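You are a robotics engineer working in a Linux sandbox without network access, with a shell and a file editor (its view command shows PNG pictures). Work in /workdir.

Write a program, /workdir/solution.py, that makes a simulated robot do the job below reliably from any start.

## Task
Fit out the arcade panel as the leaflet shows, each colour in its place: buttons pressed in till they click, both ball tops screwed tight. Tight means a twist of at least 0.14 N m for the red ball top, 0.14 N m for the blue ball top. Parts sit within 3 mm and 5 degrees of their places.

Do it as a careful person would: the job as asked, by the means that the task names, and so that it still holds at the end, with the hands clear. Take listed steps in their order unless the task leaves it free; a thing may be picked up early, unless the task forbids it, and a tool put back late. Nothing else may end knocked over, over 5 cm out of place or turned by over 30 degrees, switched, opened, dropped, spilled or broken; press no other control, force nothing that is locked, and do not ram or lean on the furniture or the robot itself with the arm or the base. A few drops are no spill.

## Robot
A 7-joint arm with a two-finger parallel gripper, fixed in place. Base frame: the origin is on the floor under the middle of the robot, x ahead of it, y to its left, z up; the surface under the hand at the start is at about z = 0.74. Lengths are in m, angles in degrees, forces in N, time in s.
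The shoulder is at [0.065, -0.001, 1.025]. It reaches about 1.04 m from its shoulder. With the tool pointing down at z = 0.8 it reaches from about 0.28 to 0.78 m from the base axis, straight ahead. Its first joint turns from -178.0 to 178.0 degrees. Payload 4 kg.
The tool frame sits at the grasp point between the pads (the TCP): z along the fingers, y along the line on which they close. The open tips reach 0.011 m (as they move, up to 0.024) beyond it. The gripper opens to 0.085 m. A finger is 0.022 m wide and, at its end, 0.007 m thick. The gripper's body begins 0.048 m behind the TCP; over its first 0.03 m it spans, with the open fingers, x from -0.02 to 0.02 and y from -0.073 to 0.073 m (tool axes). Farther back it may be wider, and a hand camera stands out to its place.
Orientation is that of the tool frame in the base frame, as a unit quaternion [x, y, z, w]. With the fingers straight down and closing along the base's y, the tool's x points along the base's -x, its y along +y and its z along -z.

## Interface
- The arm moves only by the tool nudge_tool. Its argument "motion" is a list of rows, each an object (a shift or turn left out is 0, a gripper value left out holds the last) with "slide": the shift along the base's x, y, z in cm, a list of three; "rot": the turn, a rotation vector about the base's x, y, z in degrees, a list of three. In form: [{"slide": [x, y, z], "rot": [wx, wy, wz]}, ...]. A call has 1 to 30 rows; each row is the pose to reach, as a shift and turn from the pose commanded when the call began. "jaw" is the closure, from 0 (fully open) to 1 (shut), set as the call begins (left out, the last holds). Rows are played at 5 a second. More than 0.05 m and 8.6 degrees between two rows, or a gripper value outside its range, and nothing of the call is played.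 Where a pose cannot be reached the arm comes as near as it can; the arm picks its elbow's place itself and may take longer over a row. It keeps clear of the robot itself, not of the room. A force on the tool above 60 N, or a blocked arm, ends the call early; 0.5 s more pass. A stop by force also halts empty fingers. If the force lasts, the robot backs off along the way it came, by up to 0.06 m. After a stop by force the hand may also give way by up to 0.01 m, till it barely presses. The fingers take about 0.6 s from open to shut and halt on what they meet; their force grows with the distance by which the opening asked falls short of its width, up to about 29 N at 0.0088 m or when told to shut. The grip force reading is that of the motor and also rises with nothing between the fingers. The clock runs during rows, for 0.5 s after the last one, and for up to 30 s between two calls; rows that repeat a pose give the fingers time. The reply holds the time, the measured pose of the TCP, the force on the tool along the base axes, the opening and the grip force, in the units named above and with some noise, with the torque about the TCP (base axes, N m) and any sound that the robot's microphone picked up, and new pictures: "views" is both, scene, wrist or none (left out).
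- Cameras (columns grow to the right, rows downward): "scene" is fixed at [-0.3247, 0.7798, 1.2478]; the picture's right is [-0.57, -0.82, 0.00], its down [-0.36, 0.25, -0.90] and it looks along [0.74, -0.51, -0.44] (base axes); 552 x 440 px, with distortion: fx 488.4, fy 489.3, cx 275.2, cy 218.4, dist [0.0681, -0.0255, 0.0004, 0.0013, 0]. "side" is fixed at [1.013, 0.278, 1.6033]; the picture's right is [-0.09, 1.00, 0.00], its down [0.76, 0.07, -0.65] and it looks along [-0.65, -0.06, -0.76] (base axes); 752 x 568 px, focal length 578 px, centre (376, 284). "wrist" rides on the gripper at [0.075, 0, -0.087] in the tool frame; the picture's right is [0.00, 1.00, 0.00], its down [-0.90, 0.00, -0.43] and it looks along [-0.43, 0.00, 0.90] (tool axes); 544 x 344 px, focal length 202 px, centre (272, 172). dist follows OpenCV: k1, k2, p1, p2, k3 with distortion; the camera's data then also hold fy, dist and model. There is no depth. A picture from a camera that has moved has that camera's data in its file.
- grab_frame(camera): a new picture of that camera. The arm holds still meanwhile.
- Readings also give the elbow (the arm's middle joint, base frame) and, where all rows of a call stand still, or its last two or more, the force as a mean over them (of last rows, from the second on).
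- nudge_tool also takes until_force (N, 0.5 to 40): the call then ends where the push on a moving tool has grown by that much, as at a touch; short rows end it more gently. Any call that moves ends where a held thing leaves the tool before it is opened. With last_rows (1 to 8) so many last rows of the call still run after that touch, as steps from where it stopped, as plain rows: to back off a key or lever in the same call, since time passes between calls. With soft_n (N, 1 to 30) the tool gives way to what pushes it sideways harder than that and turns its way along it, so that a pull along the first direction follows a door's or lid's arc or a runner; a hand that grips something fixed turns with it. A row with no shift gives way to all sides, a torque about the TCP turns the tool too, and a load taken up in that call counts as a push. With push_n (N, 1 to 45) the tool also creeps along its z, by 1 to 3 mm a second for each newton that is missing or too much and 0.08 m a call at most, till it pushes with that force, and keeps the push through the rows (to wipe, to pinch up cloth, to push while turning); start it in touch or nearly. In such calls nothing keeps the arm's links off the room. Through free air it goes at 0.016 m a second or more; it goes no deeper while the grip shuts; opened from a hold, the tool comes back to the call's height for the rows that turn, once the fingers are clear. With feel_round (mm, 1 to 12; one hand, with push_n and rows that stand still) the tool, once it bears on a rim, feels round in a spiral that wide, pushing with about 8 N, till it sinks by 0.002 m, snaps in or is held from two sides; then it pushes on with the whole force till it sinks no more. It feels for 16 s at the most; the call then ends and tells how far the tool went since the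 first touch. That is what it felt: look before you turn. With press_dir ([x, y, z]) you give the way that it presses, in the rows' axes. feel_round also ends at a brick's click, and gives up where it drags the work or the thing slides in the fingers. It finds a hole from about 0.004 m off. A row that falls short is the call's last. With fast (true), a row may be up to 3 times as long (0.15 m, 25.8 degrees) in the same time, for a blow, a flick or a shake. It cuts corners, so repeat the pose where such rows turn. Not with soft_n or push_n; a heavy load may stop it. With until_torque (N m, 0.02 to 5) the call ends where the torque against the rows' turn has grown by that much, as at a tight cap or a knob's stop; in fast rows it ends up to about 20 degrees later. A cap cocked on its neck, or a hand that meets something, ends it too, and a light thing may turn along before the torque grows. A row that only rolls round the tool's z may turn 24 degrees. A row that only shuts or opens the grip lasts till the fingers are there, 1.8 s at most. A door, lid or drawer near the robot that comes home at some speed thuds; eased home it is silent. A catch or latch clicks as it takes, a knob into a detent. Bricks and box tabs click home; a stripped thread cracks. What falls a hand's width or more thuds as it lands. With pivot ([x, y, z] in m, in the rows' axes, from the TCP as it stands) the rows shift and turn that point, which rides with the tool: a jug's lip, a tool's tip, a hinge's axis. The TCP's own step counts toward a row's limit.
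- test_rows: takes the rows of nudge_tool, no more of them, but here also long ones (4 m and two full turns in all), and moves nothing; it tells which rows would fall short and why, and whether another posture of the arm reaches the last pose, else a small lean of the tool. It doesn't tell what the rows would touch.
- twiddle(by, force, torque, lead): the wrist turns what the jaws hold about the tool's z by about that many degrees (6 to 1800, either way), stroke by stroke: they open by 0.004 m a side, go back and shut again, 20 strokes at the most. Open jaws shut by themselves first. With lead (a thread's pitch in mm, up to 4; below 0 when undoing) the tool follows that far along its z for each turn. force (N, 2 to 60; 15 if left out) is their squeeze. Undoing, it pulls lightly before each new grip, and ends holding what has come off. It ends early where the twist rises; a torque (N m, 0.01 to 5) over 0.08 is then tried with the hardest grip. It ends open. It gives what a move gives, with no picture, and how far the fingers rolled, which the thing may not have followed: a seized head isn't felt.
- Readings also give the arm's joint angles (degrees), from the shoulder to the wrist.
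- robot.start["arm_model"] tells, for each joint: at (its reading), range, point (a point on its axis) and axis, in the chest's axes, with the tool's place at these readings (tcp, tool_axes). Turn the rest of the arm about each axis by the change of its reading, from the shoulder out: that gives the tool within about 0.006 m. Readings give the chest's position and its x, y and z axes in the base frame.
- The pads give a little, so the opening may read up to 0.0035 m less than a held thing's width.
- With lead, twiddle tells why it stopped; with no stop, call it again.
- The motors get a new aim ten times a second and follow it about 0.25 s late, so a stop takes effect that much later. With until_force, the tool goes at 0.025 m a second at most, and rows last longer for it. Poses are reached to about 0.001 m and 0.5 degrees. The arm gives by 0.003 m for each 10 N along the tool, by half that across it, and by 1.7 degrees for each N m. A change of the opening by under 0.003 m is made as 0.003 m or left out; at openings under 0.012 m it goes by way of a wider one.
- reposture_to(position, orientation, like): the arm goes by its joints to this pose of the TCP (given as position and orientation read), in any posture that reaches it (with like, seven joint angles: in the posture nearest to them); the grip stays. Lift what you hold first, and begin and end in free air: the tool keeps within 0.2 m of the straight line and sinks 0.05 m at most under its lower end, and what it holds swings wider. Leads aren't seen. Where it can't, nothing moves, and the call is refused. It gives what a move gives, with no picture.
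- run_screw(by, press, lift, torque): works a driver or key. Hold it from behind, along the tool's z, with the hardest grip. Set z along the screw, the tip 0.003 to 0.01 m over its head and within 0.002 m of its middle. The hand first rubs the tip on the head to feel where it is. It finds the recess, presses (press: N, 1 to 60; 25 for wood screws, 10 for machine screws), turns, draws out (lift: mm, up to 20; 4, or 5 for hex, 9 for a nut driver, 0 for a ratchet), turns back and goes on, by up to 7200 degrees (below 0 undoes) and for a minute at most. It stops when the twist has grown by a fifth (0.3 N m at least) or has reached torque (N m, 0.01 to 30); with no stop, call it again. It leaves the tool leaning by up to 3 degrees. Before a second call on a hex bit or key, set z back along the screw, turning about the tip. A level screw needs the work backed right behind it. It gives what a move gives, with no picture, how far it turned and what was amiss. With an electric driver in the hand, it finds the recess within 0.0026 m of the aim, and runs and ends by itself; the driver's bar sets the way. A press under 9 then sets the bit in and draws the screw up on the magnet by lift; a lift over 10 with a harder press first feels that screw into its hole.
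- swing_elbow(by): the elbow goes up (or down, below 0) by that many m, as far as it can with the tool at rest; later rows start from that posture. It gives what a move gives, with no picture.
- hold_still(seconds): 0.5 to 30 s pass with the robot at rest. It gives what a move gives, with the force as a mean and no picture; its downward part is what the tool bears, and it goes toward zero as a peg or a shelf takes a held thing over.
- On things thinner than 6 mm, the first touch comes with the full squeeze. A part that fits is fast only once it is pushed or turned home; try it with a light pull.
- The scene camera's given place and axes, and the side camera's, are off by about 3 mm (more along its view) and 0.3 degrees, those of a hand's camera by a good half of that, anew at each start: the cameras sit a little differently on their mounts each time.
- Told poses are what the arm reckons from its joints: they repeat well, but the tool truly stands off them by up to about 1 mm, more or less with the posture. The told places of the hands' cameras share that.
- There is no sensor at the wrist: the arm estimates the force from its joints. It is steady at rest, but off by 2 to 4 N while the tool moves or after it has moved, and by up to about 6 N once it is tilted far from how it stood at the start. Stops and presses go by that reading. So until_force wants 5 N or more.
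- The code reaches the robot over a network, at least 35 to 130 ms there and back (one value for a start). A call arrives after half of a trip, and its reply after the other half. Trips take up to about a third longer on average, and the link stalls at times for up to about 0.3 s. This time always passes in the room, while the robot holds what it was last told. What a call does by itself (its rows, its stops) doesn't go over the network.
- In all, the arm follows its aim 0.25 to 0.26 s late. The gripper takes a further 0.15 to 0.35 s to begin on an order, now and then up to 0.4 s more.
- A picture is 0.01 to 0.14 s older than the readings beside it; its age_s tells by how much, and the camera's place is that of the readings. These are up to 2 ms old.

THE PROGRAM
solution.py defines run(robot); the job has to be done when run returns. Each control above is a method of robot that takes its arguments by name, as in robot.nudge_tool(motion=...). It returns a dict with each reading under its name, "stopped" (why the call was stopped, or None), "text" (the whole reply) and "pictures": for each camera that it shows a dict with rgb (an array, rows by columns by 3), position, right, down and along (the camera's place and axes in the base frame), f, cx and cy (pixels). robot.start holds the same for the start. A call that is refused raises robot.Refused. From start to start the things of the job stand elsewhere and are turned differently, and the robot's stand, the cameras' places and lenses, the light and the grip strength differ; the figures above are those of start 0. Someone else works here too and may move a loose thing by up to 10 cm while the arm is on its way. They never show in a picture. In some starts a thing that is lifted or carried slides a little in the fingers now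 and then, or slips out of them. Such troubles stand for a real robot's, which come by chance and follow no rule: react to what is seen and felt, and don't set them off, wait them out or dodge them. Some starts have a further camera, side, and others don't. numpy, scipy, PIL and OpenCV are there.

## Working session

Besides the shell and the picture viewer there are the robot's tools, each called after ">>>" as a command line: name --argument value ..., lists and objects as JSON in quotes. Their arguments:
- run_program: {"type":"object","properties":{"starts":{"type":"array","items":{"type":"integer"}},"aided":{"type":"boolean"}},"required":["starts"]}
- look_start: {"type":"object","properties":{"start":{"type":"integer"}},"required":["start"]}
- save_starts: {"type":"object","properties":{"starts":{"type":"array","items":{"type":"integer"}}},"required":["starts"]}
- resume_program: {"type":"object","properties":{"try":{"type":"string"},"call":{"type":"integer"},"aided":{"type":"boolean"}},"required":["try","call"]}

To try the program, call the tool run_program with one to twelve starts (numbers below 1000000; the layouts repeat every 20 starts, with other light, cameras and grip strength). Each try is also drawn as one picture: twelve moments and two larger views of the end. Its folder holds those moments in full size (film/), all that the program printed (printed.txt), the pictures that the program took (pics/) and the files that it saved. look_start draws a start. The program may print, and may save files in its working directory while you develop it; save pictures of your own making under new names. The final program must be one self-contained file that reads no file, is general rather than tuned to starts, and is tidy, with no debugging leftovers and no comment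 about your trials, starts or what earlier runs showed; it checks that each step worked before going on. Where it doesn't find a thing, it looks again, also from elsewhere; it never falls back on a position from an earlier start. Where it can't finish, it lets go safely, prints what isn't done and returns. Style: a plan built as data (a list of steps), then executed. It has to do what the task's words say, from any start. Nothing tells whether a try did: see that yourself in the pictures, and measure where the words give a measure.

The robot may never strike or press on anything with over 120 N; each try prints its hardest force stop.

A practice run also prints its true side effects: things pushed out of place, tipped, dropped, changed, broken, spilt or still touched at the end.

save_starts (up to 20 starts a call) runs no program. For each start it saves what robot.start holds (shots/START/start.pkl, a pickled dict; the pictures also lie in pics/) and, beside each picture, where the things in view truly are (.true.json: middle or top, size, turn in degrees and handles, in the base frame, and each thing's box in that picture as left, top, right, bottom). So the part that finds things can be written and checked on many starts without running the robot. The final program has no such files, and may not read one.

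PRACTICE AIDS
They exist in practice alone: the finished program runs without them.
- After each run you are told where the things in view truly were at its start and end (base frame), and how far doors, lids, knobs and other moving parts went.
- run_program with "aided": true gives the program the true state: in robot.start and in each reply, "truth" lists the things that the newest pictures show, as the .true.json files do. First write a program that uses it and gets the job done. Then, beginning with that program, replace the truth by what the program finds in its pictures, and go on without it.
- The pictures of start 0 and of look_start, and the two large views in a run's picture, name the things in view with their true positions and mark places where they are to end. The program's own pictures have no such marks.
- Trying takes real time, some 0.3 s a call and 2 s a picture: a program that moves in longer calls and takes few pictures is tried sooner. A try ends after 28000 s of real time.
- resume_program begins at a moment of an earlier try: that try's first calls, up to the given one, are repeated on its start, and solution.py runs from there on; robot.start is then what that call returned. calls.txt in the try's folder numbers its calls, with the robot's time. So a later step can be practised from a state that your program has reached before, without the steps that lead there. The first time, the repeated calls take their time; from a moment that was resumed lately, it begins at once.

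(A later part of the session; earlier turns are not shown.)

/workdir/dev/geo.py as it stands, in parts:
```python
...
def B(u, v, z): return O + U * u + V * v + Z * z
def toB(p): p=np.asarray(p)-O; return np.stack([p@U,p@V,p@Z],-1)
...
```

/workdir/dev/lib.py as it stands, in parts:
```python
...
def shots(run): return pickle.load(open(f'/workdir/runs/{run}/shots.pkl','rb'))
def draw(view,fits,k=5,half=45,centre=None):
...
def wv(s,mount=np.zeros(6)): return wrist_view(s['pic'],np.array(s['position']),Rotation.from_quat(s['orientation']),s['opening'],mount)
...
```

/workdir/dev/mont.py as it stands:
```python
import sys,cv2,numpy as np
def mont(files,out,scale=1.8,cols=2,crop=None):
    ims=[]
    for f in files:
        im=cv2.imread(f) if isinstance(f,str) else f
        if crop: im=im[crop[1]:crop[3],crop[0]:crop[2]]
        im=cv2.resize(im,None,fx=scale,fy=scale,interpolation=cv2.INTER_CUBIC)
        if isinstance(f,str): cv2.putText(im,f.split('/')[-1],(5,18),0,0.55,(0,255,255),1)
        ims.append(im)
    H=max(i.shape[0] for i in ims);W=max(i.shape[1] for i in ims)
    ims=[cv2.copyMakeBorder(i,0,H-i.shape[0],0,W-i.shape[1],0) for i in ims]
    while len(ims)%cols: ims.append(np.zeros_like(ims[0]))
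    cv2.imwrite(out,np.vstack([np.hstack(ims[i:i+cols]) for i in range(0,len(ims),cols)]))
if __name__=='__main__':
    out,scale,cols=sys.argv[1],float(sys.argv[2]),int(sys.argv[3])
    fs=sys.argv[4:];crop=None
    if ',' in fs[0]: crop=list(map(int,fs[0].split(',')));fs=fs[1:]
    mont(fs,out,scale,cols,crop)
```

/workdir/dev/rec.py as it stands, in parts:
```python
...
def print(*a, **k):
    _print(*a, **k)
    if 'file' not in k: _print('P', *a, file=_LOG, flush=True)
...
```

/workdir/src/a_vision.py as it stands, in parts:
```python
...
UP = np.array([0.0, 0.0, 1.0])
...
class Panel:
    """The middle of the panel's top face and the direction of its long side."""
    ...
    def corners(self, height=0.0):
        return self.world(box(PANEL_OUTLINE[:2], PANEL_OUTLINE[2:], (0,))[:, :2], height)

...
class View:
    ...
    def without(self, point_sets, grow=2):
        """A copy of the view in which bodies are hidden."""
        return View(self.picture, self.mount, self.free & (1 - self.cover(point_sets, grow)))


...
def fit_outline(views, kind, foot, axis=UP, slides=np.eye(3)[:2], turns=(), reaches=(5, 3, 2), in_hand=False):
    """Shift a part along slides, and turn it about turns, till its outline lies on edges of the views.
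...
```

>>> run_program --starts '[148,249,350,451,552,653,754,855,956,1057,1158,1259]'

```text
start 148: the program ran to its end; ended at 775 s after 503 calls; force stops 0; side effects: none; picture: runs/013_start148/film.png
truly, at the start (base frame, m): shaft sleeve middle [0.275, 0.316, 0.778], turned 45.0 degrees; dust disc middle [0.228, 0.362, 0.774], turned 45.0 degrees; shaft sleeve middle [0.401, 0.19, 0.778], turned 45.0 degrees; dust disc middle [0.447, 0.143, 0.774], turned 45.0 degrees; red arcade button middle [0.65, 0.141, 0.771], turned 45.0 degrees; yellow arcade button middle [0.551, 0.042, 0.771], turned 45.0 degrees; green arcade button middle [0.601, -0.008, 0.771], turned 45.0 degrees; blue arcade button middle [0.338, 0.253, 0.771], turned 45.0 degrees; white arcade button middle [0.65, 0.042, 0.771], turned 45.0 degrees; purple arcade button middle [0.078, 0.516, 0.771], turned 45.0 degrees; green arcade button middle [0.177, 0.615, 0.771], turned 45.0 degrees; white arcade button middle [0.177, 0.516, 0.771], turned 45.0 degrees; red arcade button middle [0.127, 0.565, 0.771], turned 45.0 degrees; yellow arcade button middle [0.127, 0.466, 0.771], turned 45.0 degrees; purple arcade button middle [0.7, 0.091, 0.771], turned 45.0 degrees; blue arcade button middle [0.601, 0.091, 0.771], turned 45.0 degrees
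truly, at the end (base frame, m): shaft sleeve middle [0.302, 0.493, 0.842], turned 46.0 degrees; dust disc middle [0.302, 0.494, 0.828], turned 75.0 degrees; shaft sleeve middle [0.472, 0.324, 0.842], turned 45.0 degrees; dust disc middle [0.473, 0.324, 0.828], turned 75.0 degrees; red arcade button middle [0.595, 0.228, 0.823], turned 27.0 degrees; yellow arcade button middle [0.502, 0.254, 0.823], turned 45.0 degrees; green arcade button middle [0.531, 0.284, 0.823], turned 45.0 degrees; blue arcade button middle [0.332, 0.424, 0.823], turned 45.0 degrees; white arcade button middle [0.57, 0.262, 0.823], turned 0.0 degrees; purple arcade button middle [0.396, 0.369, 0.823], turned 75.0 degrees; green arcade button middle [0.425, 0.398, 0.823], turned 105.0 degrees; white arcade button middle [0.37, 0.403, 0.823], turned 60.0 degrees; red arcade button middle [0.362, 0.453, 0.823], turned 45.0 degrees; yellow arcade button middle [0.4, 0.432, 0.823], turned 0.0 degrees; purple arcade button middle [0.54, 0.233, 0.823], turned 15.0 degrees; blue arcade button middle [0.565, 0.199, 0.823], turned 56.0 degrees
the ball top resists a twist of 0.66 N m
the ball top resists a twist of 0.64 N m
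stopped: the blue ball at player 2 stick is tight, but not down on its shaft
not done: blue ball at player 2 stick
wall 1021 cpu 44

start 249: the program ran to its end; ended at 888 s after 553 calls; force stops 0; side effects: none; picture: runs/013_start249/film.png
truly, at the start (base frame, m): shaft sleeve middle [0.275, 0.316, 0.778], turned 45.0 degrees; dust disc middle [0.228, 0.362, 0.774], turned 45.0 degrees; shaft sleeve middle [0.401, 0.19, 0.778], turned 45.0 degrees; dust disc middle [0.447, 0.143, 0.774], turned 45.0 degrees; red arcade button middle [0.65, 0.141, 0.771], turned 45.0 degrees; yellow arcade button middle [0.551, 0.042, 0.771], turned 45.0 degrees; green arcade button middle [0.601, -0.007, 0.771], turned 45.0 degrees; blue arcade button middle [0.338, 0.253, 0.771], turned 45.0 degrees; white arcade button middle [0.65, 0.042, 0.771], turned 45.0 degrees; purple arcade button middle [0.077, 0.516, 0.771], turned 45.0 degrees; green arcade button middle [0.176, 0.615, 0.771], turned 45.0 degrees; white arcade button middle [0.176, 0.516, 0.771], turned 45.0 degrees; red arcade button middle [0.127, 0.565, 0.771], turned 45.0 degrees; yellow arcade button middle [0.127, 0.466, 0.771], turned 45.0 degrees; purple arcade button middle [0.7, 0.092, 0.771], turned 45.0 degrees; blue arcade button middle [0.601, 0.092, 0.771], turned 45.0 degrees
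truly, at the end (base frame, m): shaft sleeve middle [0.302, 0.494, 0.842], turned 27.0 degrees; dust disc middle [0.302, 0.494, 0.828], turned 75.0 degrees; shaft sleeve middle [0.472, 0.324, 0.842], turned 47.0 degrees; dust disc middle [0.472, 0.323, 0.828], turned 75.0 degrees; red arcade button middle [0.595, 0.229, 0.823], turned 71.0 degrees; yellow arcade button middle [0.502, 0.254, 0.823], turned 45.0 degrees; green arcade button middle [0.532, 0.284, 0.823], turned 45.0 degrees; blue arcade button middle [0.332, 0.424, 0.823], turned 45.0 degrees; white arcade button middle [0.57, 0.263, 0.823], turned -11.0 degrees; purple arcade button middle [0.396, 0.369, 0.823], turned 76.0 degrees; green arcade button middle [0.426, 0.399, 0.823], turned 105.0 degrees; white arcade button middle [0.37, 0.403, 0.823], turned 71.0 degrees; red arcade button middle [0.362, 0.454, 0.823], turned 45.0 degrees; yellow arcade button middle [0.4, 0.433, 0.823], turned 0.0 degrees; purple arcade button middle [0.54, 0.233, 0.823], turned 15.0 degrees; blue arcade button middle [0.565, 0.199, 0.823], turned 53.0 degrees
red button at player 2 back 3: the part has to be stood up first
red button at player 2 back 3: the part has to be stood up first
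the ball top resists a twist of 0.59 N m
the ball top resists a twist of 0.61 N m
wall 1150 cpu 58

start 350: the program ran to its end; ended at 806 s after 526 calls; force stops 0; side effects: none; picture: runs/013_start350/film.png
truly, at the start (base frame, m): shaft sleeve middle [0.275, 0.316, 0.778], turned 45.0 degrees; dust disc middle [0.228, 0.362, 0.774], turned 45.0 degrees; shaft sleeve middle [0.401, 0.19, 0.778], turned 45.0 degrees; dust disc middle [0.447, 0.143, 0.774], turned 45.0 degrees; red arcade button middle [0.65, 0.141, 0.771], turned 45.0 degrees; yellow arcade button middle [0.551, 0.042, 0.771], turned 45.0 degrees; green arcade button middle [0.601, -0.008, 0.771], turned 45.0 degrees; blue arcade button middle [0.338, 0.253, 0.771], turned 45.0 degrees; white arcade button middle [0.65, 0.042, 0.771], turned 45.0 degrees; purple arcade button middle [0.078, 0.516, 0.771], turned 45.0 degrees; green arcade button middle [0.177, 0.615, 0.771], turned 45.0 degrees; white arcade button middle [0.177, 0.516, 0.771], turned 45.0 degrees; red arcade button middle [0.127, 0.565, 0.771], turned 45.0 degrees; yellow arcade button middle [0.127, 0.466, 0.771], turned 45.0 degrees; purple arcade button middle [0.7, 0.091, 0.771], turned 45.0 degrees; blue arcade button middle [0.601, 0.091, 0.771], turned 45.0 degrees
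truly, at the end (base frame, m): shaft sleeve middle [0.303, 0.493, 0.842], turned 45.0 degrees; dust disc middle [0.304, 0.494, 0.828], turned 75.0 degrees; shaft sleeve middle [0.473, 0.323, 0.842], turned 45.0 degrees; dust disc middle [0.473, 0.323, 0.828], turned 75.0 degrees; red arcade button middle [0.595, 0.229, 0.823], turned 27.0 degrees; yellow arcade button middle [0.502, 0.254, 0.823], turned 45.0 degrees; green arcade button middle [0.532, 0.284, 0.823], turned 45.0 degrees; blue arcade button middle [0.332, 0.424, 0.823], turned 45.0 degrees; white arcade button middle [0.57, 0.263, 0.823], turned 53.0 degrees; purple arcade button middle [0.396, 0.369, 0.823], turned 76.0 degrees; green arcade button middle [0.426, 0.398, 0.823], turned 105.0 degrees; white arcade button middle [0.371, 0.403, 0.823], turned 59.0 degrees; red arcade button middle [0.362, 0.454, 0.823], turned 48.0 degrees; yellow arcade button middle [0.4, 0.432, 0.823], turned 2.0 degrees; purple arcade button middle [0.54, 0.233, 0.823], turned 15.0 degrees; blue arcade button middle [0.566, 0.199, 0.823], turned 56.0 degrees
white button at player 2 back 2: the part is not between the fingers
the ball top resists a twist of 0.62 N m
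the ball top resists a twist of 0.65 N m
wall 1107 cpu 52

start 451: the program ran to its end; ended at 766 s after 493 calls; force stops 0; side effects: none; picture: runs/013_start451/film.png
truly, at the start (base frame, m): shaft sleeve middle [0.275, 0.316, 0.778], turned 45.0 degrees; dust disc middle [0.228, 0.362, 0.774], turned 45.0 degrees; shaft sleeve middle [0.401, 0.19, 0.778], turned 45.0 degrees; dust disc middle [0.447, 0.143, 0.774], turned 45.0 degrees; red arcade button middle [0.65, 0.141, 0.771], turned 45.0 degrees; yellow arcade button middle [0.551, 0.042, 0.771], turned 45.0 degrees; green arcade button middle [0.601, -0.008, 0.771], turned 45.0 degrees; blue arcade button middle [0.338, 0.253, 0.771], turned 45.0 degrees; white arcade button middle [0.65, 0.042, 0.771], turned 45.0 degrees; purple arcade button middle [0.078, 0.516, 0.771], turned 45.0 degrees; green arcade button middle [0.177, 0.615, 0.771], turned 45.0 degrees; white arcade button middle [0.177, 0.516, 0.771], turned 45.0 degrees; red arcade button middle [0.127, 0.565, 0.771], turned 45.0 degrees; yellow arcade button middle [0.127, 0.466, 0.771], turned 45.0 degrees; purple arcade button middle [0.7, 0.091, 0.771], turned 45.0 degrees; blue arcade button middle [0.601, 0.091, 0.771], turned 45.0 degrees
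truly, at the end (base frame, m): shaft sleeve middle [0.303, 0.494, 0.842], turned 68.0 degrees; dust disc middle [0.303, 0.494, 0.828], turned 86.0 degrees; shaft sleeve middle [0.472, 0.324, 0.842], turned 45.0 degrees; dust disc middle [0.472, 0.323, 0.828], turned 75.0 degrees; red arcade button middle [0.595, 0.229, 0.823], turned 27.0 degrees; yellow arcade button middle [0.502, 0.254, 0.823], turned 45.0 degrees; green arcade button middle [0.532, 0.284, 0.823], turned 56.0 degrees; blue arcade button middle [0.332, 0.424, 0.823], turned 56.0 degrees; white arcade button middle [0.57, 0.263, 0.823], turned 1.0 degrees; purple arcade button middle [0.396, 0.369, 0.823], turned 75.0 degrees; green arcade button middle [0.426, 0.398, 0.823], turned 105.0 degrees; white arcade button middle [0.37, 0.403, 0.823], turned 60.0 degrees; red arcade button middle [0.362, 0.454, 0.823], turned 45.0 degrees; yellow arcade button middle [0.4, 0.432, 0.823], turned 0.0 degrees; purple arcade button middle [0.54, 0.233, 0.823], turned 14.0 degrees; blue arcade button middle [0.566, 0.199, 0.823], turned 56.0 degrees
the ball top resists a twist of 0.41 N m
the ball top resists a twist of 0.52 N m
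wall 1011 cpu 46

start 552: the program ran to its end; ended at 686 s after 473 calls; force stops 0; side effects: none; picture: runs/013_start552/film.png
truly, at the start (base frame, m): shaft sleeve middle [0.275, 0.316, 0.778], turned 45.0 degrees; dust disc middle [0.228, 0.362, 0.774], turned 45.0 degrees; shaft sleeve middle [0.401, 0.19, 0.778], turned 45.0 degrees; dust disc middle [0.447, 0.143, 0.774], turned 45.0 degrees; red arcade button middle [0.65, 0.141, 0.771], turned 45.0 degrees; yellow arcade button middle [0.551, 0.042, 0.771], turned 45.0 degrees; green arcade button middle [0.601, -0.008, 0.771], turned 45.0 degrees; blue arcade button middle [0.338, 0.253, 0.771], turned 45.0 degrees; white arcade button middle [0.65, 0.042, 0.771], turned 45.0 degrees; purple arcade button middle [0.078, 0.516, 0.771], turned 45.0 degrees; green arcade button middle [0.177, 0.615, 0.771], turned 45.0 degrees; white arcade button middle [0.177, 0.516, 0.771], turned 45.0 degrees; red arcade button middle [0.127, 0.565, 0.771], turned 45.0 degrees; yellow arcade button middle [0.127, 0.466, 0.771], turned 45.0 degrees; purple arcade button middle [0.7, 0.091, 0.771], turned 45.0 degrees; blue arcade button middle [0.601, 0.091, 0.771], turned 45.0 degrees
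truly, at the end (base frame, m): shaft sleeve middle [0.303, 0.493, 0.842], turned 37.0 degrees; dust disc middle [0.303, 0.494, 0.828], turned 75.0 degrees; shaft sleeve middle [0.472, 0.324, 0.842], turned 45.0 degrees; dust disc middle [0.472, 0.324, 0.828], turned 75.0 degrees; red arcade button middle [0.595, 0.229, 0.823], turned 27.0 degrees; yellow arcade button middle [0.502, 0.254, 0.823], turned 45.0 degrees; green arcade button middle [0.531, 0.284, 0.823], turned 45.0 degrees; blue arcade button middle [0.332, 0.424, 0.823], turned 45.0 degrees; white arcade button middle [0.57, 0.263, 0.823], turned 0.0 degrees; purple arcade button middle [0.396, 0.369, 0.823], turned 75.0 degrees; green arcade button middle [0.425, 0.399, 0.823], turned 105.0 degrees; white arcade button middle [0.37, 0.403, 0.823], turned 60.0 degrees; red arcade button middle [0.362, 0.454, 0.823], turned 45.0 degrees; yellow arcade button middle [0.4, 0.432, 0.823], turned 0.0 degrees; purple arcade button middle [0.54, 0.233, 0.823], turned 14.0 degrees; blue arcade button middle [0.565, 0.199, 0.823], turned 55.0 degrees
black sleeve at player 1 stick: the part does not go on
the ball top resists a twist of 0.67 N m
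stopped: the red ball at player 1 stick is tight, but not down on its shaft
not done: red ball at player 1 stick, blue ball at player 2 stick
wall 855 cpu 48

start 653: the program ran to its end; ended at 663 s after 428 calls; force stops 0; side effects: none; picture: runs/013_start653/film.png
truly, at the start (base frame, m): shaft sleeve middle [0.275, 0.316, 0.778], turned 45.0 degrees; dust disc middle [0.228, 0.362, 0.774], turned 45.0 degrees; shaft sleeve middle [0.401, 0.19, 0.778], turned 45.0 degrees; dust disc middle [0.447, 0.143, 0.774], turned 45.0 degrees; red arcade button middle [0.65, 0.141, 0.771], turned 45.0 degrees; yellow arcade button middle [0.551, 0.042, 0.771], turned 45.0 degrees; green arcade button middle [0.601, -0.008, 0.771], turned 45.0 degrees; blue arcade button middle [0.338, 0.253, 0.771], turned 45.0 degrees; white arcade button middle [0.65, 0.042, 0.771], turned 45.0 degrees; purple arcade button middle [0.078, 0.516, 0.771], turned 45.0 degrees; green arcade button middle [0.177, 0.615, 0.771], turned 45.0 degrees; white arcade button middle [0.177, 0.516, 0.771], turned 45.0 degrees; red arcade button middle [0.127, 0.565, 0.771], turned 45.0 degrees; yellow arcade button middle [0.127, 0.466, 0.771], turned 45.0 degrees; purple arcade button middle [0.7, 0.091, 0.771], turned 45.0 degrees; blue arcade button middle [0.601, 0.091, 0.771], turned 45.0 degrees
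truly, at the end (base frame, m): shaft sleeve middle [0.303, 0.494, 0.842], turned 46.0 degrees; dust disc middle [0.303, 0.494, 0.828], turned 75.0 degrees; shaft sleeve middle [0.472, 0.324, 0.842], turned 45.0 degrees; dust disc middle [0.473, 0.324, 0.828], turned 75.0 degrees; red arcade button middle [0.595, 0.229, 0.823], turned 28.0 degrees; yellow arcade button middle [0.502, 0.254, 0.823], turned 45.0 degrees; green arcade button middle [0.531, 0.284, 0.823], turned 45.0 degrees; blue arcade button middle [0.332, 0.424, 0.823], turned 45.0 degrees; white arcade button middle [0.57, 0.263, 0.823], turned 0.0 degrees; purple arcade button middle [0.396, 0.369, 0.823], turned 79.0 degrees; green arcade button middle [0.425, 0.399, 0.823], turned 105.0 degrees; white arcade button middle [0.37, 0.403, 0.823], turned 59.0 degrees; red arcade button middle [0.362, 0.454, 0.823], turned 45.0 degrees; yellow arcade button middle [0.4, 0.432, 0.823], turned 1.0 degrees; purple arcade button middle [0.54, 0.233, 0.823], turned 15.0 degrees; blue arcade button middle [0.565, 0.199, 0.823], turned 56.0 degrees
the ball top resists a twist of 0.36 N m
stopped: the red ball at player 1 stick is tight, but not down on its shaft
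not done: red ball at player 1 stick, blue ball at player 2 stick
wall 832 cpu 45

start 754: the program ran to its end; ended at 817 s after 515 calls; force stops 0; side effects: none; picture: runs/013_start754/film.png
truly, at the start (base frame, m): shaft sleeve middle [0.275, 0.316, 0.778], turned 45.0 degrees; dust disc middle [0.228, 0.362, 0.774], turned 45.0 degrees; shaft sleeve middle [0.401, 0.19, 0.778], turned 45.0 degrees; dust disc middle [0.447, 0.143, 0.774], turned 45.0 degrees; red arcade button middle [0.65, 0.141, 0.771], turned 45.0 degrees; yellow arcade button middle [0.551, 0.042, 0.771], turned 45.0 degrees; green arcade button middle [0.601, -0.007, 0.771], turned 45.0 degrees; blue arcade button middle [0.338, 0.253, 0.771], turned 45.0 degrees; white arcade button middle [0.65, 0.042, 0.771], turned 45.0 degrees; purple arcade button middle [0.077, 0.516, 0.771], turned 45.0 degrees; green arcade button middle [0.176, 0.615, 0.771], turned 45.0 degrees; white arcade button middle [0.176, 0.516, 0.771], turned 45.0 degrees; red arcade button middle [0.127, 0.565, 0.771], turned 45.0 degrees; yellow arcade button middle [0.127, 0.466, 0.771], turned 45.0 degrees; purple arcade button middle [0.7, 0.092, 0.771], turned 45.0 degrees; blue arcade button middle [0.601, 0.092, 0.771], turned 45.0 degrees
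truly, at the end (base frame, m): shaft sleeve middle [0.302, 0.493, 0.842], turned 45.0 degrees; dust disc middle [0.302, 0.493, 0.828], turned 75.0 degrees; shaft sleeve middle [0.472, 0.324, 0.842], turned 45.0 degrees; dust disc middle [0.473, 0.324, 0.828], turned 75.0 degrees; red arcade button middle [0.362, 0.453, 0.823], turned 102.0 degrees; yellow arcade button middle [0.502, 0.254, 0.823], turned 45.0 degrees; green arcade button middle [0.531, 0.284, 0.823], turned 45.0 degrees; blue arcade button middle [0.332, 0.424, 0.823], turned 45.0 degrees; white arcade button middle [0.57, 0.263, 0.823], turned 0.0 degrees; purple arcade button middle [0.396, 0.369, 0.823], turned 76.0 degrees; green arcade button middle [0.425, 0.398, 0.823], turned 105.0 degrees; white arcade button middle [0.37, 0.402, 0.823], turned 59.0 degrees; red arcade button middle [0.595, 0.229, 0.823], turned 103.0 degrees; yellow arcade button middle [0.4, 0.432, 0.823], turned 64.0 degrees; purple arcade button middle [0.54, 0.233, 0.823], turned 15.0 degrees; blue arcade button middle [0.565, 0.199, 0.823], turned 56.0 degrees
yellow button at player 1 back 2: the fingers met something on the way down
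the ball top resists a twist of 0.60 N m
the ball top resists a twist of 0.58 N m
stopped: the blue ball at player 2 stick is tight, but not down on its shaft
not done: blue ball at player 2 stick
wall 1065 cpu 53

start 855: the program ran to its end; ended at 822 s after 539 calls; force stops 0; side effects: none; picture: runs/013_start855/film.png
truly, at the start (base frame, m): shaft sleeve middle [0.275, 0.316, 0.778], turned 45.0 degrees; dust disc middle [0.228, 0.362, 0.774], turned 45.0 degrees; shaft sleeve middle [0.401, 0.19, 0.778], turned 45.0 degrees; dust disc middle [0.447, 0.143, 0.774], turned 45.0 degrees; red arcade button middle [0.65, 0.141, 0.771], turned 45.0 degrees; yellow arcade button middle [0.551, 0.042, 0.771], turned 45.0 degrees; green arcade button middle [0.601, -0.008, 0.771], turned 45.0 degrees; blue arcade button middle [0.338, 0.253, 0.771], turned 45.0 degrees; white arcade button middle [0.65, 0.042, 0.771], turned 45.0 degrees; purple arcade button middle [0.078, 0.516, 0.771], turned 45.0 degrees; green arcade button middle [0.177, 0.615, 0.771], turned 45.0 degrees; white arcade button middle [0.177, 0.516, 0.771], turned 45.0 degrees; red arcade button middle [0.127, 0.565, 0.771], turned 45.0 degrees; yellow arcade button middle [0.127, 0.466, 0.771], turned 45.0 degrees; purple arcade button middle [0.7, 0.091, 0.771], turned 45.0 degrees; blue arcade button middle [0.601, 0.091, 0.771], turned 45.0 degrees
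truly, at the end (base frame, m): shaft sleeve middle [0.303, 0.494, 0.842], turned 44.0 degrees; dust disc middle [0.303, 0.494, 0.828], turned 88.0 degrees; shaft sleeve middle [0.473, 0.324, 0.842], turned 45.0 degrees; dust disc middle [0.473, 0.324, 0.828], turned 75.0 degrees; red arcade button middle [0.595, 0.229, 0.823], turned 26.0 degrees; yellow arcade button middle [0.502, 0.254, 0.823], turned 45.0 degrees; green arcade button middle [0.532, 0.284, 0.823], turned 45.0 degrees; blue arcade button middle [0.332, 0.424, 0.823], turned 43.0 degrees; white arcade button middle [0.57, 0.263, 0.823], turned -1.0 degrees; purple arcade button middle [0.396, 0.369, 0.823], turned 75.0 degrees; green arcade button middle [0.426, 0.399, 0.823], turned 104.0 degrees; white arcade button middle [0.371, 0.403, 0.823], turned 71.0 degrees; red arcade button middle [0.362, 0.454, 0.823], turned 45.0 degrees; yellow arcade button middle [0.4, 0.433, 0.823], turned 0.0 degrees; purple arcade button middle [0.54, 0.233, 0.823], turned 15.0 degrees; blue arcade button middle [0.565, 0.199, 0.823], turned 56.0 degrees
blue button at player 1 front 1: the fingers met something on the way down
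the ball top resists a twist of 0.53 N m
the ball top resists a twist of 0.72 N m
wall 1097 cpu 57

start 956: the program ran to its end; ended at 645 s after 436 calls; force stops 0; side effects: none; picture: runs/013_start956/film.png
truly, at the start (base frame, m): shaft sleeve middle [0.275, 0.316, 0.778], turned 45.0 degrees; dust disc middle [0.228, 0.362, 0.774], turned 45.0 degrees; shaft sleeve middle [0.401, 0.19, 0.778], turned 45.0 degrees; dust disc middle [0.447, 0.143, 0.774], turned 45.0 degrees; red arcade button middle [0.65, 0.141, 0.771], turned 45.0 degrees; yellow arcade button middle [0.551, 0.042, 0.771], turned 45.0 degrees; green arcade button middle [0.601, -0.008, 0.771], turned 45.0 degrees; blue arcade button middle [0.338, 0.253, 0.771], turned 45.0 degrees; white arcade button middle [0.65, 0.042, 0.771], turned 45.0 degrees; purple arcade button middle [0.078, 0.516, 0.771], turned 45.0 degrees; green arcade button middle [0.177, 0.615, 0.771], turned 45.0 degrees; white arcade button middle [0.177, 0.516, 0.771], turned 45.0 degrees; red arcade button middle [0.127, 0.565, 0.771], turned 45.0 degrees; yellow arcade button middle [0.127, 0.466, 0.771], turned 45.0 degrees; purple arcade button middle [0.7, 0.091, 0.771], turned 45.0 degrees; blue arcade button middle [0.601, 0.091, 0.771], turned 45.0 degrees
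truly, at the end (base frame, m): shaft sleeve middle [0.302, 0.494, 0.842], turned 41.0 degrees; dust disc middle [0.302, 0.494, 0.828], turned 60.0 degrees; shaft sleeve middle [0.472, 0.323, 0.842], turned 45.0 degrees; dust disc middle [0.472, 0.323, 0.828], turned 15.0 degrees; red arcade button middle [0.595, 0.229, 0.823], turned 27.0 degrees; yellow arcade button middle [0.502, 0.254, 0.823], turned 45.0 degrees; green arcade button middle [0.531, 0.284, 0.823], turned 45.0 degrees; blue arcade button middle [0.332, 0.424, 0.823], turned 45.0 degrees; white arcade button middle [0.57, 0.263, 0.823], turned 0.0 degrees; purple arcade button middle [0.396, 0.369, 0.823], turned 86.0 degrees; green arcade button middle [0.425, 0.398, 0.823], turned 105.0 degrees; white arcade button middle [0.37, 0.403, 0.823], turned 60.0 degrees; red arcade button middle [0.362, 0.454, 0.823], turned 45.0 degrees; yellow arcade button middle [0.4, 0.432, 0.823], turned -50.0 degrees; purple arcade button middle [0.54, 0.233, 0.823], turned 15.0 degrees; blue arcade button middle [0.565, 0.199, 0.823], turned 56.0 degrees
yellow button at player 1 back 2: the fingers met something on the way down
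the ball top resists a twist of 0.68 N m
stopped: the red ball at player 1 stick is tight, but not down on its shaft
not done: red ball at player 1 stick, blue ball at player 2 stick
wall 829 cpu 49

start 1057: the program ran to its end; ended at 659 s after 490 calls; force stops 0; side effects: none; picture: runs/013_start1057/film.png
truly, at the start (base frame, m): shaft sleeve middle [0.275, 0.316, 0.778], turned 45.0 degrees; dust disc middle [0.228, 0.362, 0.774], turned 45.0 degrees; shaft sleeve middle [0.401, 0.19, 0.778], turned 45.0 degrees; dust disc middle [0.447, 0.143, 0.774], turned 45.0 degrees; red arcade button middle [0.65, 0.141, 0.771], turned 45.0 degrees; yellow arcade button middle [0.551, 0.042, 0.771], turned 45.0 degrees; green arcade button middle [0.601, -0.007, 0.771], turned 45.0 degrees; blue arcade button middle [0.338, 0.253, 0.771], turned 45.0 degrees; white arcade button middle [0.65, 0.042, 0.771], turned 45.0 degrees; purple arcade button middle [0.077, 0.516, 0.771], turned 45.0 degrees; green arcade button middle [0.176, 0.615, 0.771], turned 45.0 degrees; white arcade button middle [0.176, 0.516, 0.771], turned 45.0 degrees; red arcade button middle [0.127, 0.565, 0.771], turned 45.0 degrees; yellow arcade button middle [0.127, 0.466, 0.771], turned 45.0 degrees; purple arcade button middle [0.7, 0.092, 0.771], turned 45.0 degrees; blue arcade button middle [0.601, 0.092, 0.771], turned 45.0 degrees
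truly, at the end (base frame, m): shaft sleeve middle [0.303, 0.494, 0.842], turned 44.0 degrees; dust disc middle [0.303, 0.494, 0.828], turned 75.0 degrees; shaft sleeve middle [0.472, 0.324, 0.842], turned 45.0 degrees; dust disc middle [0.572, 0.077, 0.758], turned -135.0 degrees; red arcade button middle [0.595, 0.229, 0.823], turned 29.0 degrees; yellow arcade button middle [0.502, 0.254, 0.823], turned 45.0 degrees; green arcade button middle [0.531, 0.284, 0.823], turned 45.0 degrees; blue arcade button middle [0.332, 0.424, 0.823], turned 45.0 degrees; white arcade button middle [0.57, 0.263, 0.823], turned 0.0 degrees; purple arcade button middle [0.396, 0.369, 0.823], turned 77.0 degrees; green arcade button middle [0.425, 0.399, 0.823], turned 104.0 degrees; white arcade button middle [0.37, 0.403, 0.823], turned 60.0 degrees; red arcade button middle [0.362, 0.454, 0.823], turned 45.0 degrees; yellow arcade button middle [0.4, 0.432, 0.823], turned 0.0 degrees; purple arcade button middle [0.54, 0.233, 0.823], turned 15.0 degrees; blue arcade button middle [0.565, 0.199, 0.823], turned 56.0 degrees
black disc at player 2 stick: a move ended early (stopped in row 3: the held thing left the tool)
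black disc at player 2 stick: the part has dropped
black disc at player 2 stick: a move ended early (stopped in row 3: the held thing left the tool)
black disc at player 2 stick: the part has dropped
black disc at player 2 stick: the grip has the wrong width
black disc at player 2 stick: the grip has the wrong width
black disc at player 2 stick: the grip has the wrong width
black disc at player 2 stick: a move ended early (stopped in row 3: the held thing left the tool)
black disc at player 2 stick: the part has dropped
black disc at player 2 stick: a move ended early (stopped in row 3: the held thing left the tool)
black disc at player 2 stick: the part has dropped
black disc at player 2 stick: a move ended early (stopped in row 3: the held thing left the tool)
stopped: the black disc at player 2 stick could not be fitted
not done: black disc at player 2 stick, red ball at player 1 stick, blue ball at player 2 stick
wall 833 cpu 58

start 1158: the program ran to its end; ended at 303 s after 216 calls; force stops 0; side effects: none; picture: runs/013_start1158/film.png
truly, at the start (base frame, m): shaft sleeve middle [0.275, 0.316, 0.778], turned 45.0 degrees; dust disc middle [0.228, 0.362, 0.774], turned 45.0 degrees; shaft sleeve middle [0.401, 0.19, 0.778], turned 45.0 degrees; dust disc middle [0.447, 0.143, 0.774], turned 45.0 degrees; red arcade button middle [0.65, 0.141, 0.771], turned 45.0 degrees; yellow arcade button middle [0.551, 0.042, 0.771], turned 45.0 degrees; green arcade button middle [0.601, -0.008, 0.771], turned 45.0 degrees; blue arcade button middle [0.338, 0.253, 0.771], turned 45.0 degrees; white arcade button middle [0.65, 0.042, 0.771], turned 45.0 degrees; purple arcade button middle [0.078, 0.516, 0.771], turned 45.0 degrees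; green arcade button middle [0.177, 0.615, 0.771], turned 45.0 degrees; white arcade button middle [0.177, 0.516, 0.771], turned 45.0 degrees; red arcade button middle [0.127, 0.565, 0.771], turned 45.0 degrees; yellow arcade button middle [0.127, 0.466, 0.771], turned 45.0 degrees; purple arcade button middle [0.7, 0.091, 0.771], turned 45.0 degrees; blue arcade button middle [0.601, 0.091, 0.771], turned 45.0 degrees
truly, at the end (base frame, m): shaft sleeve middle [0.275, 0.316, 0.778], turned 45.0 degrees; dust disc middle [0.228, 0.362, 0.774], turned 45.0 degrees; shaft sleeve middle [0.401, 0.19, 0.778], turned 45.0 degrees; dust disc middle [0.447, 0.143, 0.774], turned 45.0 degrees; red arcade button middle [0.65, 0.141, 0.771], turned 45.0 degrees; yellow arcade button middle [0.551, 0.042, 0.771], turned 45.0 degrees; green arcade button middle [0.531, 0.284, 0.823], turned 45.0 degrees; blue arcade button middle [0.332, 0.424, 0.823], turned 45.0 degrees; white arcade button middle [0.57, 0.263, 0.823], turned -1.0 degrees; purple arcade button middle [0.396, 0.369, 0.823], turned 76.0 degrees; green arcade button middle [0.425, 0.398, 0.823], turned 105.0 degrees; white arcade button middle [0.37, 0.403, 0.823], turned 59.0 degrees; red arcade button middle [0.362, 0.454, 0.823], turned 45.0 degrees; yellow arcade button middle [0.4, 0.432, 0.823], turned 0.0 degrees; purple arcade button middle [0.7, 0.091, 0.771], turned 45.0 degrees; blue arcade button middle [0.601, 0.091, 0.771], turned 45.0 degrees
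stopped: no red button is to be seen
not done: red button at player 2 back 3, yellow button at player 2 front 1, purple button at player 2 front 2, blue button at player 2 front 3, orange button at start, black sleeve at player 1 stick, black sleeve at player 2 stick, black disc at player 1 stick, black disc at player 2 stick, red ball at player 1 stick, blue ball at player 2 stick
wall 379 cpu 32

start 1259: the program ran to its end; ended at 800 s after 528 calls; force stops 0; side effects: none; picture: runs/013_start1259/film.png
truly, at the start (base frame, m): shaft sleeve middle [0.275, 0.316, 0.778], turned 45.0 degrees; dust disc middle [0.228, 0.362, 0.774], turned 45.0 degrees; shaft sleeve middle [0.401, 0.19, 0.778], turned 45.0 degrees; dust disc middle [0.447, 0.143, 0.774], turned 45.0 degrees; red arcade button middle [0.65, 0.141, 0.771], turned 45.0 degrees; yellow arcade button middle [0.551, 0.042, 0.771], turned 45.0 degrees; green arcade button middle [0.601, -0.008, 0.771], turned 45.0 degrees; blue arcade button middle [0.338, 0.253, 0.771], turned 45.0 degrees; white arcade button middle [0.65, 0.042, 0.771], turned 45.0 degrees; purple arcade button middle [0.078, 0.516, 0.771], turned 45.0 degrees; green arcade button middle [0.177, 0.615, 0.771], turned 45.0 degrees; white arcade button middle [0.177, 0.516, 0.771], turned 45.0 degrees; red arcade button middle [0.127, 0.565, 0.771], turned 45.0 degrees; yellow arcade button middle [0.127, 0.466, 0.771], turned 45.0 degrees; purple arcade button middle [0.7, 0.091, 0.771], turned 45.0 degrees; blue arcade button middle [0.601, 0.091, 0.771], turned 45.0 degrees
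truly, at the end (base frame, m): shaft sleeve middle [0.302, 0.493, 0.842], turned 45.0 degrees; dust disc middle [0.302, 0.494, 0.828], turned 75.0 degrees; shaft sleeve middle [0.473, 0.323, 0.842], turned 47.0 degrees; dust disc middle [0.473, 0.323, 0.828], turned 138.0 degrees; red arcade button middle [0.595, 0.228, 0.823], turned 27.0 degrees; yellow arcade button middle [0.502, 0.254, 0.823], turned 45.0 degrees; green arcade button middle [0.532, 0.284, 0.823], turned 45.0 degrees; blue arcade button middle [0.332, 0.424, 0.823], turned 45.0 degrees; white arcade button middle [0.57, 0.262, 0.823], turned 1.0 degrees; purple arcade button middle [0.396, 0.369, 0.823], turned 75.0 degrees; green arcade button middle [0.426, 0.398, 0.823], turned 105.0 degrees; white arcade button middle [0.371, 0.402, 0.823], turned 60.0 degrees; red arcade button middle [0.362, 0.453, 0.823], turned 45.0 degrees; yellow arcade button middle [0.4, 0.432, 0.823], turned 0.0 degrees; purple arcade button middle [0.54, 0.233, 0.823], turned 15.0 degrees; blue arcade button middle [0.566, 0.199, 0.823], turned 56.0 degrees
black disc at player 2 stick: the part lies askew in the fingers
the ball top resists a twist of 0.56 N m
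the ball top resists a twist of 0.51 N m
stopped: the blue ball at player 2 stick is tight, but not down on its shaft
not done: blue ball at player 2 stick
wall 1048 cpu 47
```

```bash
cd /workdir && grep -H "^T D .* ball" runs/013_*/log.txt | sed -e 's/runs.013_start//' -e 's/.log.txt//' -e 's/ at player . stick//' | cut -c1-120; for r in 249 1158; do echo == $r; grep -E "<red|^P" runs/013_start$r/log.txt | grep -v "^T C" | cut -c1-250 | sed -e 's/  */ /g' | head -14; done; for r in 754 855 956; do echo == $r; grep -B6 -A4 "^P .*met something" runs/013_start$r/log.txt | grep -v picture | cut -c1-170| sed -e 's/  */ /g'; grep -m1 "T study" runs/013_start$r/log.txt | sed -e 's/  */ /g'; done
```

```text
1259:T D red ball view=#76 off=[0.  0.  1.1] down=0.9376 up=0.8699
1259:T D blue ball view=#80 off=[0.  0.  1.2] down=0.5034 up=0.5333
148:T D red ball view=#70 off=[0.  0.  0.6] down=0.7348 up=0.6828
148:T D blue ball view=#74 off=[0.  0.  1.3] down=0.8531 up=0.8832
249:T D red ball view=#84 off=[ 0.   0.  -0.1] down=0.8017 up=0.7750
249:T D blue ball view=#88 off=[ 0.   0.  -0.6] down=0.7263 up=0.6483
350:T D red ball view=#79 off=[0.  0.  1.1] down=0.7500 up=0.7479
350:T D blue ball view=#83 off=[0.  0.  0.3] down=0.8509 up=0.7340
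451:T D red ball view=#68 off=[0.  0.  1.9] down=0.9464 up=0.8459
451:T D blue ball view=#72 off=[0. 0. 1.] down=0.8326 up=0.8010
552:T D red ball view=#77 off=[0.  0.  0.5] down=0.7145 up=0.8279
653:T D red ball view=#69 off=[0.  0.  0.5] down=0.8359 up=0.8444
754:T D red ball view=#77 off=[0.  0.  1.5] down=0.9040 up=0.8448
754:T D blue ball view=#81 off=[0.  0.  1.5] down=0.8409 up=0.8635
855:T D red ball view=#80 off=[ 0.   0.  -0.1] down=0.7240 up=0.6095
855:T D blue ball view=#84 off=[0.  0.  0.4] down=0.8399 up=0.7786
956:T D red ball view=#74 off=[0. 0. 1.] down=0.8701 up=0.8904
== 249
 <red ball [-220.5 0.2 6.6] ax[ 0 0 100] m0.67 sure>
 <red button [-368.5 72.9 0.4] ax[ 0 0 100] m0.67 sure>
 <red button [302.5 141.3 -3.2] ax[ 0 0 100] m0.37 >
T A part=<red button [-368.5 72.9 0.4] ax[ 0 0 100] m0.67 sure> moved=[ 0.1 -0.3 0. ] share=0.5938 colours={'red'}
T B part=<red button [-368.8 71.8 -0.9] ax[ 0 0 100] m0.62 sure> rivals=[<red ball [-367.9 71.8 -1.4] ax[ 0 0 100] m0.48 >]
T study rough=<red button [302.5 141.3 -3.2] ax[ 0 0 100] m0.37 > middle=[301.1 141.4 19.9] part=<red button [288.7 135.5 18.6] ax[ 90 -36 -25] m0.41 > seen=3
T A part=<red button [288.7 135.5 18.6] ax[ 90 -36 -25] m0.41 sure> moved=[-0.1 0.6 0. ] share=0.2766 colours={'red'}
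T B part=<red button [287.2 135.4 15. ] ax[ 90 -36 -25] m0.38 sure> rivals=[<red ball [304.4 142.2 -2.7] ax[ 0 0 100] m0.25 >]
P red button at player 2 back 3: the part has to be stood up first
T set down held=<red button [-19.9 0. 14.7] ax[100 0 0] m0.41 sure> tilt=-68 yaw=-196.4755 merit=0.0075
T study rough=<red button [-190.7 94.2 72.3] ax[ 35 -11 93] m0.41 > middle=[-185.4 93.5 87.5] part=<red button [-173. 100.2 83.9] ax[-95 25 16] m0.66 > seen=3
T A part=<red button [-173. 100.2 83.9] ax[-95 25 16] m0.66 sure> moved=[0.3 0.2 0. ] share=0.5667 colours={'red'}
T B part=<red button [-172.9 100.9 83.8] ax[-95 25 16] m0.47 sure> rivals=[<red ball [-188.5 91.8 72.7] ax[ 0 0 100] m0.29 >]
P red button at player 2 back 3: the part has to be stood up first
== 1158
 <red ball [-221.3 -1.2 7.2] ax[ 0 0 100] m0.56 sure>
 <red button [-372.6 70. -2.5] ax[ 0 0 100] m0.52 sure>
 <red button [299.9 140.9 -0.9] ax[ 0 0 100] m0.54 >
T A part=<red button [-372.6 70. -2.5] ax[ 0 0 100] m0.52 sure> moved=[ 2.3 -0.8 0. ] share=0.6036 colours={'red'}
T B part=<red button [-370.3 70.9 0.3] ax[ 0 0 100] m0.73 sure> rivals=[<red ball [-370.4 70.4 -0.6] ax[ 0 0 100] m0.53 >]
T study rough=<red button [299.9 140.9 -0.9] ax[ 0 0 100] m0.54 > middle=[299.5 141.4 20.8] part=<red ball [299.6 140.6 1.3] ax[ 0 0 100] m0.45 > seen=3
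P stopped: no red button is to be seen
P not done: red button at player 2 back 3, yellow button at player 2 front 1, purple button at player 2 front 2, blue button at player 2 front 3, orange button at start, black sleeve at player 1 stick, black sleeve at player 2 stick, black disc at pl
== 754
T A part=<yellow button [-299.9 1.2 0.5] ax[ 0 0 100] m0.62 sure> moved=[-0.3 -0.1 0. ] share=0.9520 colours={'yellow'}
T grasp yellow button at player 1 back 2 grasp=Grasp(yaw=np.float64(-134.99065307585948), tilt=0, shift=0.0, width=0.034, drawback=0.0)
c45 nudge t78.5 [-299.3 0.9 160. ] y-135 o49.7 F [-0.8, 0.3, -0.1] Tz -0.05 {'jaw': 0.4117647058823529} 
c46 nudge t79.9 [-300.1 1. 69.9] y-135 o49.7 F [1.1, 0.2, -0.4] Tz -0.26 
c47 nudge t81.9 [-300.1 0.8 48.6] y-135 o49.7 F [-1.0, 0.0, 1.2] Tz -0.14 {'until_force': 6} stopped in row 7: the force on the tool changed by as much as was asked;
P yellow button at player 1 back 2: the fingers met something on the way down
T setback yellow button at player 1 back 2 view=#13
c49 nudge t83.3 [-300.4 0.7 161. ] y-135 o49.7 F [0.6, 0.6, -1.3] Tz -0.09 
c50 nudge t84.9 [-284.2 -27.1 270. ] y-105 o49.7 F [-1.1, -0.6, -0.6] Tz -0.18 {'jaw': 0.4117647058823529} 
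T study rough=<yellow button [-269.4 2.5 -2.6] ax[ 0 0 100] m0.82 > middle=[-270.2 2.9 20.2] part=<yellow button [-270.3 2.5 0.9] ax[ 0 0 100] m0.71 > seen=3
== 855
T A part=<blue button [ 0.1 -0.7 0.2] ax[ 0 0 100] m0.69 sure> moved=[ 0.1 -0.2 0. ] share=0.7103 colours={'blue'}
T grasp blue button at player 1 front 1 grasp=Grasp(yaw=np.float64(-135.0356277852151), tilt=0, shift=0.0, width=0.034, drawback=0.0)
c83 nudge t128.6 [ -0.3 -1.1 160.8] y-135 o50.4 F [-1.7, -1.0, -1.0] Tz 0.03 {'jaw': 0.4117647058823529} 
c84 nudge t129.9 [-0.2 -0.8 69.8] y-135 o50.4 F [-1.2, -0.1, -0.2] Tz -0.05 
c85 nudge t131.8 [ 0.4 -0.6 48.4] y-135 o50.4 F [-0.3, 0.4, 1.0] Tz 0.03 {'until_force': 6} stopped in row 7: the force on the tool changed by as much as was asked; the c
P blue button at player 1 front 1: the fingers met something on the way down
T setback blue button at player 1 front 1 view=#19
c87 nudge t133.1 [ -0.4 -1.3 161.4] y-135 o50.4 F [-1.1, -0.9, -2.0] Tz 0.13 
c88 nudge t134.5 [ -5.2 -32.2 270.5] y-143 o50.4 F [-1.1, 0.4, -1.7] Tz 0.17 {'jaw': 0.4117647058823529} 
T study rough=<blue button [ 27.7 -14.5 -2.7] ax[ 0 0 100] m0.74 > middle=[ 27.4 -13.7 20.8] part=<blue button [ 27.4 -14.2 0.6] ax[ 0 0 100] m0.65 > seen=3
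== 956
T A part=<yellow button [-300.2 0.6 -0. ] ax[ 0 0 100] m0.62 sure> moved=[-0. 0.1 0. ] share=0.8337 colours={'yellow'}
T grasp yellow button at player 1 back 2 grasp=Grasp(yaw=np.float64(-135.00792895692052), tilt=0, shift=0.0, width=0.034, drawback=0.0)
c45 nudge t77.7 [-299.3 0.9 160.6] y-135 o50.4 F [-0.1, -0.8, 0.9] Tz -0.15 {'jaw': 0.4117647058823529} 
c46 nudge t79.0 [-299.7 0.2 69.7] y-135 o50.4 F [0.7, -0.1, 2.7] Tz -0.08 
c47 nudge t81.0 [-300. 0.6 48.7] y-135 o50.4 F [0.6, 0.2, 3.6] Tz -0.14 {'until_force': 6} stopped in row 7: the force on the tool changed by as much as was asked; 
P yellow button at player 1 back 2: the fingers met something on the way down
T setback yellow button at player 1 back 2 view=#13
c49 nudge t82.3 [-300.4 -0.1 160.9] y-135 o50.4 F [0.0, 0.0, 0.7] Tz -0.15 
c50 nudge t83.9 [-283.9 -27.4 270.1] y-105 o50.4 F [1.0, -0.4, -0.5] Tz -0.09 {'jaw': 0.4117647058823529} 
T study rough=<yellow button [-327.9 -13.4 -2.8] ax[ 0 0 100] m0.72 > middle=[-327.5 -12.6 20. ] part=<yellow button [-327.3 -13.2 0.9] ax[ 0 0 100] m0.66 > seen=3
```

```bash
cd /workdir/dev && cat > t21.py <<'EOF'
from lib import *
import sys
ims=[]
for run,col in (('013_start249','red'),('013_start1158','red')):
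    S=shots(run); mid,yaw,mount,gains=pickle.load(open(f'/workdir/runs/{run}/cal.pkl','rb')); panel=Panel(mid,yaw)
    i=[k for k,s in enumerate(S) if s['name']=='study'][0]
    views=[wv(s,mount).without([panel.corners()],1) for s in S[i-2:i+1]]
    foot=B(.3,.141,.757)
    for kind in ('button','ball'):
        f,a,sh=fit_outline(views,kind,foot,UP,np.eye(3),(),(5,3,2,2)); print(run,kind,toB(f),sh)
    f,a,sh=fit_outline(views,'button',foot,UP,np.eye(3),(),(5,3,2,2))
    ims+=[draw(v,[('button',f,UP)],k=5,half=30) for v in views]
mont(ims,'/workdir/pics/m1.png',1,3)
EOF
python3 t21.py
```

```text
013_start249 button [0.3  0.14 0.75] [0.4  0.19 0.21]
013_start249 ball [0.3  0.14 0.75] [0.35 0.29 0.26]
013_start1158 button [0.3  0.14 0.76] [0.31 0.52 0.49]
013_start1158 ball [0.3  0.14 0.76] [0.32 0.36 0.58]
```

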